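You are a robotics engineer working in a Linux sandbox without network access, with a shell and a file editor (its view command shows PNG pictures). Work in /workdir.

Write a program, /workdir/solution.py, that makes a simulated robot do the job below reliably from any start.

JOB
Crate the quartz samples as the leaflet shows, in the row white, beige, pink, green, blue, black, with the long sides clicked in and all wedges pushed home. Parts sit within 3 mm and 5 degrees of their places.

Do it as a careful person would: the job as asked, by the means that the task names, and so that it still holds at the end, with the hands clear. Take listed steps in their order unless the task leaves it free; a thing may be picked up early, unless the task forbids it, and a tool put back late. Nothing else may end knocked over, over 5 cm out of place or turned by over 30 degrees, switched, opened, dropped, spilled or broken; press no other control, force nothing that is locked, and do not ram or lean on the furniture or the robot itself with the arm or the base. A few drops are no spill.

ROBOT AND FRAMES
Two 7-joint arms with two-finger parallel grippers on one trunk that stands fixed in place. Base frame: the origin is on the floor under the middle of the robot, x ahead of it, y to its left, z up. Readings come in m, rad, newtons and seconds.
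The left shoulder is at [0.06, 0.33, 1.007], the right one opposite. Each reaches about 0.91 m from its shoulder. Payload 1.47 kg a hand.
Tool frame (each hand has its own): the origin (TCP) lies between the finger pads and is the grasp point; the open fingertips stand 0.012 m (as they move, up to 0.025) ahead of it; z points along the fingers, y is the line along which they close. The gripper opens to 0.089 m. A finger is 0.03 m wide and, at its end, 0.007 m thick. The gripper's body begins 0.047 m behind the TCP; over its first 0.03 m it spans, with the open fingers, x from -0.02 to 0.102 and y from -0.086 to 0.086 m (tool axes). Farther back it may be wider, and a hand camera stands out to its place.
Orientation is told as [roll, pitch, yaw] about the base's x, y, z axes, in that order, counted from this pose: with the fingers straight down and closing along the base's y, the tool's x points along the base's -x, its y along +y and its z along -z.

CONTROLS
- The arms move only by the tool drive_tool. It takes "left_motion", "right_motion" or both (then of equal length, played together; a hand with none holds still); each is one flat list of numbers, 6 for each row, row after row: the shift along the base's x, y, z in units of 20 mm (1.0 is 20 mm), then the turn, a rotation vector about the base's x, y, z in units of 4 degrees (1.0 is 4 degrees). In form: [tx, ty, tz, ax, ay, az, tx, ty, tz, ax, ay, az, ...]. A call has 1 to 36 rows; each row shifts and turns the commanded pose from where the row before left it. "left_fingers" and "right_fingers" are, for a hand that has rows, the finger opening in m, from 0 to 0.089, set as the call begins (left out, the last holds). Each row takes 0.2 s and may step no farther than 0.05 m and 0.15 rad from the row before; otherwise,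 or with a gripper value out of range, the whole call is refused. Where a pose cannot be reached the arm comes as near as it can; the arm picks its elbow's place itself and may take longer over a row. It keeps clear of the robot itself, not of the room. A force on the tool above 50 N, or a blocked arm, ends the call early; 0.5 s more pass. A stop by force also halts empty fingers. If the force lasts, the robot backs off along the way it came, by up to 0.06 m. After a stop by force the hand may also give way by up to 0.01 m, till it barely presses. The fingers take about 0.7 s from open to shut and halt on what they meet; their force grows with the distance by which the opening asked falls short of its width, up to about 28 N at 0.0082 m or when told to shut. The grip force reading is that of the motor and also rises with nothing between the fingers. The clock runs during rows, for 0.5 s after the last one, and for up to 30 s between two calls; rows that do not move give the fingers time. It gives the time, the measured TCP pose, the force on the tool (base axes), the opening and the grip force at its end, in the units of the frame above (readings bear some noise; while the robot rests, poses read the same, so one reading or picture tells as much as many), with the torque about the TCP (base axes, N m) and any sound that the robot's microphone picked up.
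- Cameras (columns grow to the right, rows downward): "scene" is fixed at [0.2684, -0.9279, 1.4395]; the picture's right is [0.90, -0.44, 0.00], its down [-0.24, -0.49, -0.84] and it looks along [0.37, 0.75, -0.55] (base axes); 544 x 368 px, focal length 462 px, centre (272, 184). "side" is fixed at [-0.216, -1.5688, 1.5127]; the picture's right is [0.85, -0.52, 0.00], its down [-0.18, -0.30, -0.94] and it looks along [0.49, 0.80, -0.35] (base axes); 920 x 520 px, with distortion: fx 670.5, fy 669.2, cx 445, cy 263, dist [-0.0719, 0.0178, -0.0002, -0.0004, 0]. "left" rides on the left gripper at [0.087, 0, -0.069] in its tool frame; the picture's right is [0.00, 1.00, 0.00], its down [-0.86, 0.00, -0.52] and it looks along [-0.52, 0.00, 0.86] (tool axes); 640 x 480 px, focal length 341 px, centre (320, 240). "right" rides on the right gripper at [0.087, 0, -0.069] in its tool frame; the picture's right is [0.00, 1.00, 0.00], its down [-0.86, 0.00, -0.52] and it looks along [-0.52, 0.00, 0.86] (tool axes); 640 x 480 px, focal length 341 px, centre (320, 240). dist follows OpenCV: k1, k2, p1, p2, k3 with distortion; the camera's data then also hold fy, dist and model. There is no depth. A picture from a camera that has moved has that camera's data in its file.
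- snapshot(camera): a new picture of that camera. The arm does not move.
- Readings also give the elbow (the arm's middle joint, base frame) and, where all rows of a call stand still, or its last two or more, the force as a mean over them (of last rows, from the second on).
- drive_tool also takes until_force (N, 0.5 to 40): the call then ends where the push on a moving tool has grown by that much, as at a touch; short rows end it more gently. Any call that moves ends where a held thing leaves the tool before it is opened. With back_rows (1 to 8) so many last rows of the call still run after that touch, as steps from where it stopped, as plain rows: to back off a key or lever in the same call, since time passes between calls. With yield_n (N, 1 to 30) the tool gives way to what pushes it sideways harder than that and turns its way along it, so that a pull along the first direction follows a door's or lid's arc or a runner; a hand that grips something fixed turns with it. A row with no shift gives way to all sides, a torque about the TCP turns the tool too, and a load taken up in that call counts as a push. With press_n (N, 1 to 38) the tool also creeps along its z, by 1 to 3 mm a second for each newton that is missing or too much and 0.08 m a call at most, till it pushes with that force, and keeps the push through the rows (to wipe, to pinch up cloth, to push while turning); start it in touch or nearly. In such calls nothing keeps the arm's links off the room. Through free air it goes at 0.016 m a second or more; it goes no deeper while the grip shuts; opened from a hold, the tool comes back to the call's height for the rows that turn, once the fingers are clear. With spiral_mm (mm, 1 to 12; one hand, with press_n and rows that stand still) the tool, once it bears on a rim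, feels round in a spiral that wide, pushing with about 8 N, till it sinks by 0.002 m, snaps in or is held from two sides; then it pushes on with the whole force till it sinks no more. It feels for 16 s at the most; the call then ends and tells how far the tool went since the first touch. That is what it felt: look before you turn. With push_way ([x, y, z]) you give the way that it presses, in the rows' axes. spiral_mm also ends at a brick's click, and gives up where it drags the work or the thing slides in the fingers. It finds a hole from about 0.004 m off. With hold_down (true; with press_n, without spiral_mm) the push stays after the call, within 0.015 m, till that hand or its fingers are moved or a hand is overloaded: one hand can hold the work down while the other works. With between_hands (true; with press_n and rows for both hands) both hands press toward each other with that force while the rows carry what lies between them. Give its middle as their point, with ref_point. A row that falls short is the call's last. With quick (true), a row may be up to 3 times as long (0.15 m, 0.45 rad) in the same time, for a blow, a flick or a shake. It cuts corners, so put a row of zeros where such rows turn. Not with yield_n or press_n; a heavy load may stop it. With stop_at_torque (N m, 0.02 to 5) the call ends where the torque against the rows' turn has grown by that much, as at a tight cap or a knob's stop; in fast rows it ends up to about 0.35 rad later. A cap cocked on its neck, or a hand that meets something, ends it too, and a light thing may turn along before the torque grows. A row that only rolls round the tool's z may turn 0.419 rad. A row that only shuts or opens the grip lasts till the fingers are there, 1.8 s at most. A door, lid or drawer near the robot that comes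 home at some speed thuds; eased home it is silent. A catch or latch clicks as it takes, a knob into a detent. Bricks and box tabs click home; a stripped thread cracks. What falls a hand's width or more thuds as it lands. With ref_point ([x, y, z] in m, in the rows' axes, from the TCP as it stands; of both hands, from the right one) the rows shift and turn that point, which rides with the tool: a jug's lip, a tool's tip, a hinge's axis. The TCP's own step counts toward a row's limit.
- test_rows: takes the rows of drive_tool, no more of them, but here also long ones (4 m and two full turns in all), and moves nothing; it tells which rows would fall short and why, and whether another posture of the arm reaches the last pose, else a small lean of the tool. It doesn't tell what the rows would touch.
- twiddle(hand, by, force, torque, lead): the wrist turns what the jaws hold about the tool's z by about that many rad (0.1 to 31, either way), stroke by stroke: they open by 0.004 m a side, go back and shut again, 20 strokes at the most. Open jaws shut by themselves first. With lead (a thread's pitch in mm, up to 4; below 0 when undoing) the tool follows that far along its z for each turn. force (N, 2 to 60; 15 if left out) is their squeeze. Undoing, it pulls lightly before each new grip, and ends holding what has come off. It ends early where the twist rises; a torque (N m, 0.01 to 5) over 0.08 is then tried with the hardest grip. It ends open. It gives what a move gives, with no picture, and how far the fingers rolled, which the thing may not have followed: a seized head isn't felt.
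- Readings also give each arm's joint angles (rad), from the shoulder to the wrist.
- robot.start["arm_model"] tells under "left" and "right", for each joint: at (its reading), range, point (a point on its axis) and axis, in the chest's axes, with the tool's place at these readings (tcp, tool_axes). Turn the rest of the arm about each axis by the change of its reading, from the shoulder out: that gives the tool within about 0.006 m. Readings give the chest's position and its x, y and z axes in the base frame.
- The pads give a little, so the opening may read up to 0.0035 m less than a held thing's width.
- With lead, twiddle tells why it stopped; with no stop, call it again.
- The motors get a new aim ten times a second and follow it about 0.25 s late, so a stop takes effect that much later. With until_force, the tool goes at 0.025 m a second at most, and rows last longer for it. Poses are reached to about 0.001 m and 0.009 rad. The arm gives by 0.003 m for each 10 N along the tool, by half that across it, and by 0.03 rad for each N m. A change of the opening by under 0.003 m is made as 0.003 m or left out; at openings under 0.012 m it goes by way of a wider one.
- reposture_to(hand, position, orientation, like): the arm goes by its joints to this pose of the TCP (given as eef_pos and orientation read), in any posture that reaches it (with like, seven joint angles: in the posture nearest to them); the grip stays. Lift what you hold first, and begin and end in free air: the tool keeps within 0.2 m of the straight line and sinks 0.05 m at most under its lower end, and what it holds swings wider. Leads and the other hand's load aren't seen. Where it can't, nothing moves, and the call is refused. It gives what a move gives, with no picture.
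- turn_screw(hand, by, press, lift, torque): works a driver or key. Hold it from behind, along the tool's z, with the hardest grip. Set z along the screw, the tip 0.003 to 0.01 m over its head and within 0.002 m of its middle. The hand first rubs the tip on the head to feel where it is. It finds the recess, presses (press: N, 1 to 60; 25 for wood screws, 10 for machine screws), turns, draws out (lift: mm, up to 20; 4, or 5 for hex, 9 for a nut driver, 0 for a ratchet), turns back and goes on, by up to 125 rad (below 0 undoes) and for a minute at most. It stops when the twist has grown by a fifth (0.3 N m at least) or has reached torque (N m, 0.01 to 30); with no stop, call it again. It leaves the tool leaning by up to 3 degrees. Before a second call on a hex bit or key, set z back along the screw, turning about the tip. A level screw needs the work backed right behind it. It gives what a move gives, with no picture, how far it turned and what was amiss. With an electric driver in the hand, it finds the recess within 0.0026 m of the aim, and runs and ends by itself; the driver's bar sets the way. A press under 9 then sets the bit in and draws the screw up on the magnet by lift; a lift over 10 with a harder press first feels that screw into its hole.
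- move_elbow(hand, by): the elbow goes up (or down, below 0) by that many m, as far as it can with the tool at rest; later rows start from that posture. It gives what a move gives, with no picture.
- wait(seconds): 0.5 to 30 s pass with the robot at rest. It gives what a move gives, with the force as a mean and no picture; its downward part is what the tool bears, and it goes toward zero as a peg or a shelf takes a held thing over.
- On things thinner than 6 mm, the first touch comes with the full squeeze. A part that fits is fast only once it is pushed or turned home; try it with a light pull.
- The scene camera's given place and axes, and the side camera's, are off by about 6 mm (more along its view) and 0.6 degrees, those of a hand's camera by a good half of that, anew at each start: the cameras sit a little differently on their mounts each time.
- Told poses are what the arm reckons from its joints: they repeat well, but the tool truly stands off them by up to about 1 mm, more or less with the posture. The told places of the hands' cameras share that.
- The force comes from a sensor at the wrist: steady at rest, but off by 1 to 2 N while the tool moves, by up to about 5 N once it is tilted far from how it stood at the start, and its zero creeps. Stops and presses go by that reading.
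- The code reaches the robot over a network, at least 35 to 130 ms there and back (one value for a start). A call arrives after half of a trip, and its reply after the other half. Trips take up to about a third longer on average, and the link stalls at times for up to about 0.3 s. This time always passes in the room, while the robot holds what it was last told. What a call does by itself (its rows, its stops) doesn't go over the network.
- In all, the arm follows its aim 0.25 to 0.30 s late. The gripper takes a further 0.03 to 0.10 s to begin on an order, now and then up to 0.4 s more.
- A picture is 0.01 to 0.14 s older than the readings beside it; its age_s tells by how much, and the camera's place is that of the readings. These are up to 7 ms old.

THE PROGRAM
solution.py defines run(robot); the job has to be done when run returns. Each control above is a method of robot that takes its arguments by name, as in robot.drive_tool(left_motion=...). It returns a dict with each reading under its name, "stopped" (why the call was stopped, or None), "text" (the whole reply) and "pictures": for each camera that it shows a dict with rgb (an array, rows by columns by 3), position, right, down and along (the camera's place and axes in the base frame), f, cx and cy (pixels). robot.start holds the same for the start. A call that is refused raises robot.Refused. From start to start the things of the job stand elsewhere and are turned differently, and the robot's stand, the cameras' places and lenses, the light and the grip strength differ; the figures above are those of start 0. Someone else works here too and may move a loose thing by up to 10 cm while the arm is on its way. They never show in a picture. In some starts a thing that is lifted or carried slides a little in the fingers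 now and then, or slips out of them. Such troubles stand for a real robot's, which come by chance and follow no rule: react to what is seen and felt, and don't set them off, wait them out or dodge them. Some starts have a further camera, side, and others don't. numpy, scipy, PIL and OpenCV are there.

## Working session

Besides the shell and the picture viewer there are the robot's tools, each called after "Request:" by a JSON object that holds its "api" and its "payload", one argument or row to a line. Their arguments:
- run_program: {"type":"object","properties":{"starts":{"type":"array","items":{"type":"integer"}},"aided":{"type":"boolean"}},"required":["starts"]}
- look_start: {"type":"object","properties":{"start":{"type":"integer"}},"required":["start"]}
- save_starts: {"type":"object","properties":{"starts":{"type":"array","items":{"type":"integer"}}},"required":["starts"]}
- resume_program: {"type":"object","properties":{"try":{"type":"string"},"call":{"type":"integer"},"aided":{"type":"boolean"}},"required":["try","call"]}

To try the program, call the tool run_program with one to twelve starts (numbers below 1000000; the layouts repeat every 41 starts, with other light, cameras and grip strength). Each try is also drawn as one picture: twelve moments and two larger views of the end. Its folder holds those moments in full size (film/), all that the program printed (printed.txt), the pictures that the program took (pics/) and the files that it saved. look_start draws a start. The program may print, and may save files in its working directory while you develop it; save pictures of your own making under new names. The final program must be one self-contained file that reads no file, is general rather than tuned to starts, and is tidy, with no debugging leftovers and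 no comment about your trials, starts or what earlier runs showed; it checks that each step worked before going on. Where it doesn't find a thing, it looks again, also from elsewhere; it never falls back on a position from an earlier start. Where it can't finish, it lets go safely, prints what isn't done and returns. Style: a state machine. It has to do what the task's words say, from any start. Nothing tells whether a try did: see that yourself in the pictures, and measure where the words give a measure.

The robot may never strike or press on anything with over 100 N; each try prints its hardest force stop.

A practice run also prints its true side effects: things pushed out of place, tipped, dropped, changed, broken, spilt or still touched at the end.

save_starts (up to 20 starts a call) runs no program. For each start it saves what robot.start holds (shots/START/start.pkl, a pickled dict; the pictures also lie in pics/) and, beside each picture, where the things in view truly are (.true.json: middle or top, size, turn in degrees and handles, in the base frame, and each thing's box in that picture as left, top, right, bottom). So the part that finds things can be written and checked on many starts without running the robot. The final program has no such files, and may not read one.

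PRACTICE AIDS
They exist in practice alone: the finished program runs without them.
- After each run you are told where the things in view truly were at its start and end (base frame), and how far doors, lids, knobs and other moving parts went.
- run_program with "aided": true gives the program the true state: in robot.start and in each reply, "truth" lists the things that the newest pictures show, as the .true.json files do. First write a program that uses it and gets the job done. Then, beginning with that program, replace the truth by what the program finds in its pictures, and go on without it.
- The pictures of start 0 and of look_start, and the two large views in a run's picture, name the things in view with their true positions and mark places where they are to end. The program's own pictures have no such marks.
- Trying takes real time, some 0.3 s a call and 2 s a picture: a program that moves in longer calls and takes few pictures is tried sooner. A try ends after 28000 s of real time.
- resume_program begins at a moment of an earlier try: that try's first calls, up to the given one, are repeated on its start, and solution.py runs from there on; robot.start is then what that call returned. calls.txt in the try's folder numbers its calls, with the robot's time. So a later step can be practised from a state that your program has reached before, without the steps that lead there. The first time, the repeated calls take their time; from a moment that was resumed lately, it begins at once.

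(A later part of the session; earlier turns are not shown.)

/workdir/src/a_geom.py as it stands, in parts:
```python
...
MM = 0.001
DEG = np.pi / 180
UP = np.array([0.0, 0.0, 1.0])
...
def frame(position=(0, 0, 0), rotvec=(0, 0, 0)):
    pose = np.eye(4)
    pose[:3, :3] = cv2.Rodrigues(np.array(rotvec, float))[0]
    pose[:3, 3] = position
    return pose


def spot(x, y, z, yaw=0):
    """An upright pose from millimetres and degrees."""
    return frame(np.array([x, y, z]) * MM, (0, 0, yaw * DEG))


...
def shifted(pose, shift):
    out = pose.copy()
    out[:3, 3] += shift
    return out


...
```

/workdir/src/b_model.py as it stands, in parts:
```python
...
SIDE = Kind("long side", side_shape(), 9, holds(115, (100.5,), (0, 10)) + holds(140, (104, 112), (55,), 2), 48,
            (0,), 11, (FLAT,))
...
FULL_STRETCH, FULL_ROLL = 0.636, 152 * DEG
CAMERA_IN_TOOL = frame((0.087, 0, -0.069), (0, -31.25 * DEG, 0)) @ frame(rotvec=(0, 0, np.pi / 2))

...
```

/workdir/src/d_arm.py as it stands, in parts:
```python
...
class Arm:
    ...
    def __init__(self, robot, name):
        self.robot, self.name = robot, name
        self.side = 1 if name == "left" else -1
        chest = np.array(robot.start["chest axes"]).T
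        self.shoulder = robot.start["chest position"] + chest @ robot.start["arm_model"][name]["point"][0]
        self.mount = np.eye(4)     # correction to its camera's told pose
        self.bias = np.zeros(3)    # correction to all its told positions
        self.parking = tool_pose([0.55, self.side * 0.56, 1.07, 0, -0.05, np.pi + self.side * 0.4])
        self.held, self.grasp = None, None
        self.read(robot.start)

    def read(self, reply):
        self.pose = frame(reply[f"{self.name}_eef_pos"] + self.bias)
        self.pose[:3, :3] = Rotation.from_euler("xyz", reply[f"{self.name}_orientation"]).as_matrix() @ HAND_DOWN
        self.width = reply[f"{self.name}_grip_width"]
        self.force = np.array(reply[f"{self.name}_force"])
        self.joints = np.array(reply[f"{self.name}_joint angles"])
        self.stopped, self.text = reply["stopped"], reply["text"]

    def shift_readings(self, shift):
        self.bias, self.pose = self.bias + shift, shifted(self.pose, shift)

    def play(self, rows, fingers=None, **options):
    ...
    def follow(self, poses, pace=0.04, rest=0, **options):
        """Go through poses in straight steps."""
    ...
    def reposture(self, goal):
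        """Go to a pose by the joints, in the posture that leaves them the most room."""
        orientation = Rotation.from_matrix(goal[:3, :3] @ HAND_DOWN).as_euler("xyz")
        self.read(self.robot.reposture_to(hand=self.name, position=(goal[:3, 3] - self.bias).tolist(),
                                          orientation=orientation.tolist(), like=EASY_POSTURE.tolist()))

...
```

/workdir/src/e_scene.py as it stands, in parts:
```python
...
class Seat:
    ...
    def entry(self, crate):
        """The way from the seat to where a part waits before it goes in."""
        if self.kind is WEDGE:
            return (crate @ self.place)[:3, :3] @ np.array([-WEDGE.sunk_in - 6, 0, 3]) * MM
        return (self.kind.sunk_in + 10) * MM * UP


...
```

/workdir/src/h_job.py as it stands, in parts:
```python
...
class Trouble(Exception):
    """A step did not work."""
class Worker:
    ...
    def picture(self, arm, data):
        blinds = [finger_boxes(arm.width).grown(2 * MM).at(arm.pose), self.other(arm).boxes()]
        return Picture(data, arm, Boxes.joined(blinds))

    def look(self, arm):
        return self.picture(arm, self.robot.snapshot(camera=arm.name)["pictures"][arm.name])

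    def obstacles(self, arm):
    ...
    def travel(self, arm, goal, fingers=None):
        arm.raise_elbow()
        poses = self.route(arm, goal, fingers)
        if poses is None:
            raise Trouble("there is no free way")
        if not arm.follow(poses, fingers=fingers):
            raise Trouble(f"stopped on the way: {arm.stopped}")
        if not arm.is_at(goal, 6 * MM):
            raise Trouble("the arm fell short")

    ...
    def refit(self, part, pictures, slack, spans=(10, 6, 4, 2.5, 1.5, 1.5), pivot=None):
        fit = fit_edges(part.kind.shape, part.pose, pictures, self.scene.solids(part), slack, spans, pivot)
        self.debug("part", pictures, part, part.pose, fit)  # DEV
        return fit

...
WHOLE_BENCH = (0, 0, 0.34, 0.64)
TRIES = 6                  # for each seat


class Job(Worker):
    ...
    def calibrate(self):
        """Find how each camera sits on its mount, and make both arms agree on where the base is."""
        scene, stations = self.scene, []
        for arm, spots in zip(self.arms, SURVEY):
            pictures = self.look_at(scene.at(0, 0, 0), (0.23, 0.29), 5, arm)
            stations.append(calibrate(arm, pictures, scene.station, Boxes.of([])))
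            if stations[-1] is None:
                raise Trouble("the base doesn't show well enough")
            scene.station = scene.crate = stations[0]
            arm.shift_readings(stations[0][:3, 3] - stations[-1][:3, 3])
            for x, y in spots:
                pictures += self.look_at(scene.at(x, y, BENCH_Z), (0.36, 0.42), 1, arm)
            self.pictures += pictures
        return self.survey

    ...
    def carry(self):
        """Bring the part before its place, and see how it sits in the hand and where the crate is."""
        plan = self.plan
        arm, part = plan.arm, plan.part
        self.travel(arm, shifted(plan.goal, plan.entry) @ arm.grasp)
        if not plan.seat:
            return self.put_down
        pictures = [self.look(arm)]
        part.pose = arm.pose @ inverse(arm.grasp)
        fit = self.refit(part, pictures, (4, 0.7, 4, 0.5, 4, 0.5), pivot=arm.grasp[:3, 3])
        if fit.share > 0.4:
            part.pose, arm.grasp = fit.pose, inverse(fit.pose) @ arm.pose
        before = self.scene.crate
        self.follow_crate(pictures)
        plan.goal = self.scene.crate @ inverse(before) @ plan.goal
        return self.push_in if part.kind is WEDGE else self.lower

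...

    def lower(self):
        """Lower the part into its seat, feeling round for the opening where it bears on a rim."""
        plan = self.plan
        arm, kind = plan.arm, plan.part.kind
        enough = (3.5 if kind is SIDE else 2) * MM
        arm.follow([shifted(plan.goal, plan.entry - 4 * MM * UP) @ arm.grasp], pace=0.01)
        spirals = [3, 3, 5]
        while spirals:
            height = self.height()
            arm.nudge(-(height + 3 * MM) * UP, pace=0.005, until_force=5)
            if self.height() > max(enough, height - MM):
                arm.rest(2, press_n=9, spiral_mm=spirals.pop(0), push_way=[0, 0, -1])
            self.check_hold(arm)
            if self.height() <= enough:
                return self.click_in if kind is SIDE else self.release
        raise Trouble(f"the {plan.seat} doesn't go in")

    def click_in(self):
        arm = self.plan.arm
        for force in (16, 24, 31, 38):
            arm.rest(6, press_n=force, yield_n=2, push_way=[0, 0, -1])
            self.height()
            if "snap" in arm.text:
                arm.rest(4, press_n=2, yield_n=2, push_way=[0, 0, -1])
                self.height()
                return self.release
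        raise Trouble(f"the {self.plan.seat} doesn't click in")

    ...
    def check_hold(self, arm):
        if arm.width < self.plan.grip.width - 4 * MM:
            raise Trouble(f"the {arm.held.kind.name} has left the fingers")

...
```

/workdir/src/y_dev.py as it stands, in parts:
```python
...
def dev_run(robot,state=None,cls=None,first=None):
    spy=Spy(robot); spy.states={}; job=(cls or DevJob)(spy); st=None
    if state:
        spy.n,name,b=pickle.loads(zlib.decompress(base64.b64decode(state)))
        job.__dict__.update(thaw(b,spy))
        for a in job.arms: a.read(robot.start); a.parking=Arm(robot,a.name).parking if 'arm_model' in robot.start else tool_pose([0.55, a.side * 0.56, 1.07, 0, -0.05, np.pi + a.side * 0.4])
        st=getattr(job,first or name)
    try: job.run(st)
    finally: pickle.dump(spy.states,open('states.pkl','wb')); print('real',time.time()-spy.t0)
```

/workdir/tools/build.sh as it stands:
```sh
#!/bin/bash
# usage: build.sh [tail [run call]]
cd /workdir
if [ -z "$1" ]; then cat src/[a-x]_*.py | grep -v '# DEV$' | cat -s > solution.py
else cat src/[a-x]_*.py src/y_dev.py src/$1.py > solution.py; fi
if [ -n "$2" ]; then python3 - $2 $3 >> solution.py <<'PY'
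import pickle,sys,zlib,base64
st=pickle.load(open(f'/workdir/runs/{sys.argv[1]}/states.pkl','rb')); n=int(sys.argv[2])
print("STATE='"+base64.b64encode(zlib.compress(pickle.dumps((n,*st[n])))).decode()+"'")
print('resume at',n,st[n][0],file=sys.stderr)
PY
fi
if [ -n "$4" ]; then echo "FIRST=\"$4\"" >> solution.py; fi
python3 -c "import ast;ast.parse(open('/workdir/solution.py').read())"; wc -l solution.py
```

View /tmp/a.png

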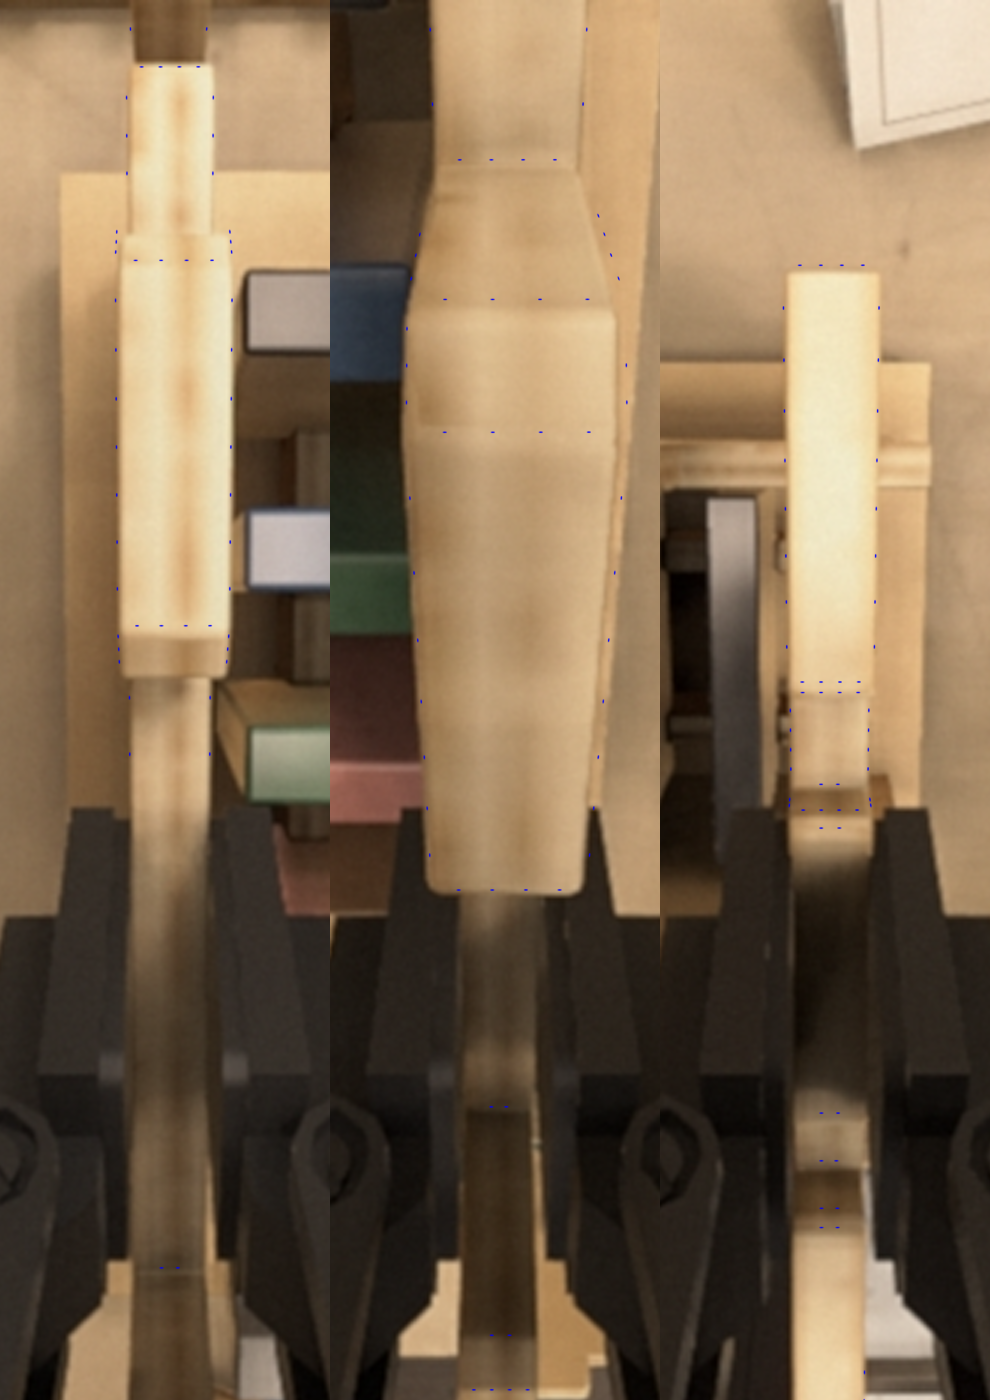

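```bash
cd /workdir; python3 - <<'EOF'
import re
def sub(f,a,b):
    s=open(f).read(); assert s.count(a)==1,(f,a,s.count(a)); open(f,'w').write(s.replace(a,b))
sub('src/b_model.py','frame((0.087, 0, -0.069), (0, -31.25 * DEG, 0))','frame((0.0866, 0, -0.0695), (0, -31.14 * DEG, 0))')
sub('src/d_arm.py','''        self.bias = np.zeros(3)    # correction to all its told positions
''','''        self.bias = np.zeros(3)    # correction to its camera's told positions
        self.offset = np.zeros(3)  # correction to its tool's
''')
sub('src/d_arm.py','_eef_pos"] + self.bias)','_eef_pos"] + self.offset)')
sub('src/d_arm.py','''        self.bias, self.pose = self.bias + shift, shifted(self.pose, shift)
''','''        self.offset, self.pose = self.offset + shift, shifted(self.pose, shift)

    def agree_with(self, picture):
        """The tool's readings stand a little off its camera's: draw them together."""
        self.shift_readings(0.3 * (picture.told[:3, 3] + self.bias - (self.pose @ CAMERA_IN_TOOL)[:3, 3]))
''')
sub('src/d_arm.py','(goal[:3, 3] - self.bias)','(goal[:3, 3] - self.offset)')
sub('src/h_job.py','''        return self.picture(arm, self.robot.snapshot(camera=arm.name)["pictures"][arm.name])
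''','''        picture = self.picture(arm, self.robot.snapshot(camera=arm.name)["pictures"][arm.name])
        arm.agree_with(picture)
        return picture
''')
sub('src/h_job.py','''            arm.shift_readings(stations[0][:3, 3] - stations[-1][:3, 3])
''','''            arm.bias = stations[0][:3, 3] - stations[-1][:3, 3]
            arm.shift_readings(arm.bias)
''')
sub('src/h_job.py','arm.follow(poses, fingers=fingers)','arm.follow(poses, rest=1, fingers=fingers)')
sub('src/h_job.py','''(4, 0.7, 4, 0.5, 4, 0.5), pivot=arm.grasp[:3, 3])
''','''(4, 0.7, 4, 0.5, 4, 0.5), pivot=arm.grasp[:3, 3])  # DEV
        fit = self.refit(part, pictures, (0.4, 0.3, 0.2, 0.1, 0.1, 0.2), (3, 2, 1.5, 1.5), pivot=arm.grasp[:3, 3])
''')
s=open('src/h_job.py').read()
a=s.index('    def lower(self):'); b=s.index('    def click_in(self):')
s=s[:a]+'''    def hold_at(self, height, along=0, across=0):
        """The tool's pose with the held part so far above its seat, and off it by so many mm."""
        return shifted(self.plan.goal @ spot(along, across, 0), height * UP) @ self.plan.arm.grasp

    def lower(self):
        """Lower the part into its seat; where it bears on a rim, lift it and try a little aside."""
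        plan = self.plan
        arm, kind = plan.arm, plan.part.kind
        rim = kind.sunk_in * MM
        arm.follow([self.hold_at(rim + 9 * MM)], pace=0.004)
        self.height()  # DEV
        for aside in PECKS:
            arm.follow([self.hold_at(rim + 6 * MM, *aside), self.hold_at(rim + 3 * MM, *aside)], pace=0.004)
            self.height()  # DEV
            arm.follow([self.hold_at(rim + 2 * MM, *aside), self.hold_at(-3 * MM, *aside)], pace=0.004, until_force=6)
            self.check_hold(arm)
            height = self.height()
            if height <= (3.5 if kind is SIDE else 2) * MM:
                return self.click_in if kind is SIDE else self.release
            rim = min(rim, height)
        raise Trouble(f"the {plan.seat} doesn't go in")

'''+s[b:]
s=s.replace('''TRIES = 6                  # for each seat
''','''TRIES = 6                  # for each seat
PECKS = [(0, 0), (0, 0.7), (0, -0.7), (1, 0), (-1, 0), (0.8, 0.8), (-0.8, -0.8), (0.8, -0.8), (-0.8, 0.8)]
''')
open('src/h_job.py','w').write(s)
sub('src/e_scene.py','(self.kind.sunk_in + 10) * MM * UP','(self.kind.sunk_in + 13) * MM * UP')
sub('src/y_dev.py','''        for a in job.arms: a.read(robot.start);''','''        for a in job.arms:
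            if not hasattr(a,'offset'): a.offset=a.bias+np.array({'left':[1.48,0.33,0.09],'right':[0.58,0.85,-0.09]}[a.name])*MM
        for a in job.arms: a.read(robot.start);''')
EOF
tools/build.sh z_run 013_start3 163
```

```text
1886 solution.pyresume at 163 choose
```

Request:
{"api": "resume_program", "payload": {
  "try": "013_start3",
  "call": 163
}}

```text
start 3: the program ran to its end; ended at 687 s after 196 calls; force stops 0; side effects: cr lid is still touched; picture: runs/016_start3/film.png
truly, at the start (base frame, m): notched comb middle [0.45, 0.02, 0.766], turned -90.0 degrees; short crate end middle [0.512, 0.33, 0.798], turned 0.0 degrees; padded batten middle [0.787, 0.077, 0.747], turned -88.0 degrees; notched comb middle [0.494, 0.02, 0.766], turned -90.0 degrees; short crate end middle [0.688, 0.33, 0.798], turned 0.0 degrees; padded batten middle [0.644, 0.23, 0.747], turned -25.0 degrees; white quartz sample middle [0.625, -0.195, 0.786], turned -90.0 degrees; beige quartz sample middle [0.475, -0.195, 0.786], turned -90.0 degrees; pink quartz sample middle [0.725, -0.195, 0.786], turned -90.0 degrees; green quartz sample middle [0.525, -0.195, 0.786], turned -90.0 degrees; blue quartz sample middle [0.675, -0.195, 0.786], turned -90.0 degrees; black quartz sample middle [0.575, -0.195, 0.786], turned -90.0 degrees; slotted crate lid middle [0.597, -0.437, 0.753], turned 137.0 degrees; red crate wedge middle [0.725, 0.499, 0.75], turned -68.0 degrees; red crate wedge middle [0.494, 0.165, 0.75], turned 14.0 degrees; red crate wedge middle [0.417, -0.043, 0.75], turned -9.0 degrees
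truly, at the end (base frame, m): notched comb middle [0.599, 0.023, 0.785], turned -90.0 degrees; short crate end middle [0.625, 0.127, 0.828], turned 0.0 degrees; padded batten middle [0.651, 0.023, 0.872], turned -90.0 degrees; notched comb middle [0.651, 0.022, 0.785], turned 90.0 degrees; short crate end middle [0.624, -0.082, 0.828], turned 0.0 degrees; padded batten middle [0.6, -0.052, 0.877], turned 86.0 degrees; white quartz sample middle [0.626, 0.105, 0.824], turned 179.0 degrees; beige quartz sample middle [0.625, 0.072, 0.824], turned 0.0 degrees; pink quartz sample middle [0.625, 0.039, 0.824], turned 179.0 degrees; green quartz sample middle [0.625, 0.006, 0.824], turned 179.0 degrees; blue quartz sample middle [0.625, -0.027, 0.824], turned 0.0 degrees; black quartz sample middle [0.625, -0.06, 0.824], turned -1.0 degrees; slotted crate lid middle [0.624, 0.023, 0.896], turned -90.0 degrees; red crate wedge middle [0.725, 0.499, 0.75], turned -68.0 degrees; red crate wedge middle [0.494, 0.165, 0.75], turned 14.0 degrees; red crate wedge middle [0.417, -0.043, 0.75], turned -9.0 degrees
=27.9 J=[ 23  38  10  73   1  65 -60] 
   at [-0.5 -0.2  6.2  0.6  0.2 -0.2]
   #347 t=670.1 r rows=3 force=6 pos=[624.5  18.9 920. ] F=[3.0, 0.3, -2.4] w=17.9 g=27.9 J=[ 23  39  10  72   1  66 -60] stopped in row 3 (right): FORCE
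   at [-0.1 -0.4  2.9 -0.1 -0.1 -0. ]
   #348 t=671.3 r rows=3  pos=[624.5  18.1 922.7] F=[2.3, 1.3, -2.4] w=17.9 g=27.9 J=[ 22  38  10  72   1  66 -60] 
   at [ 0.5 -0.3  5.6 -0.   0.2 -0.1]
   #349 t=672.9 r rows=3 force=6 pos=[624.4  17.8 920. ] F=[2.7, 2.5, -1.5] w=17.9 g=27.8 J=[ 23  38  10  72   1  66 -60] stopped in row 3 (right): FORCE
   at [ 0.9 -0.5  2.9 -0.1 -0.1 -0. ]
   #350 t=674.1 r rows=3  pos=[624.7  18.  921.2] F=[1.5, 0.9, -4.4] w=17.9 g=27.9 J=[ 22  38  10  72   1  66 -60] 
   at [ 0.7 -0.3  4.1 -0.2  0.   0.1]
   #351 t=675.6 r rows=3 force=6 pos=[624.9  19.4 919.9] F=[-0.9, -2.6, -1.9] w=17.9 g=27.6 J=[ 23  39  10  72   1  66 -60] stopped in row 3 (right): FORCE
   at [-0.7 -0.1  2.8 -0.2 -0.1 -0. ]
   #352 t=676.9 r rows=3  pos=[625.8  18.9 922.9] F=[-0.3, -1.0, -2.4] w=17.9 g=27.9 J=[ 23  39  10  71   1  67 -60] 
   at [-0.2  0.9  5.8 -0.1 -0.1  0.2]
   #353 t=678.4 r rows=3 force=6 pos=[625.6  18.2 919.8] F=[-0.2, 0.1, -2.1] w=17.9 g=28.1 J=[ 22  39  10  72   1  66 -60] stopped in row 3 (right): FORCE
   at [ 0.5  0.7  2.7 -0.1 -0.1  0.2]
   #354 t=679.7 r rows=3  pos=[624.2  19.1 922.9] F=[1.6, -0.7, -2.5] w=17.9 g=28.0 J=[ 22  38  10  73   1  65 -60] 
   at [-0.6 -0.3  5.8  0.6  0.3 -0. ]
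   #355 t=681.2 r rows=3 force=6 pos=[624.6  19.3 919.9] F=[0.9, -1.0, -2.0] w=17.9 g=28.0 J=[ 23  39  10  72   1  66 -60] stopped in row 3 (right): FORCE
   at [-0.5 -0.3  2.8 -0.1 -0.2 -0. ]
   #356 t=682.5 r rows=3  pos=[624.5  18.2 923.4] F=[2.6, -0.5, -1.6] w=17.9 g=28.0 J=[ 22  38  10  72   1  66 -60] 
   at [ 0.6 -0.4  6.3 -0.1 -0.2 -0. ]
   #357 t=683.9 r rows=3 force=6 pos=[624.6  18.  920. ] F=[4.1, 0.2, -3.0] w=17.9 g=28.0 J=[ 22  38  11  72   1  66 -60] stopped in row 3 (right): FORCE
   at [ 0.7 -0.3  2.9 -0.1 -0.1 -0. ]
   #358 t=685.2 r rows=3  pos=[624.5  19.  924.4] F=[2.8, -0.9, -1.6] w=17.9 g=28.2 J=[ 22  38  11  72   1  66 -60] 
   at [-0.3 -0.4  7.3 -0.1  0.  -0.1]
   #359 t=686.6 r rows=3 force=6 pos=[624.4  19.3 919.9] F=[1.0, -0.5, -1.9] w=17.9 g=28.5 J=[ 22  39  11  72   1  66 -60] stopped in row 3 (right): FORCE
   at [-0.6 -0.6  2.8 -0.2 -0.1 -0.1]
Trouble in lower: the lid doesn't go in
Not done: lid, far right wedge, far left wedge, near right wedge, near left wedge
real 515.1995615959167
```

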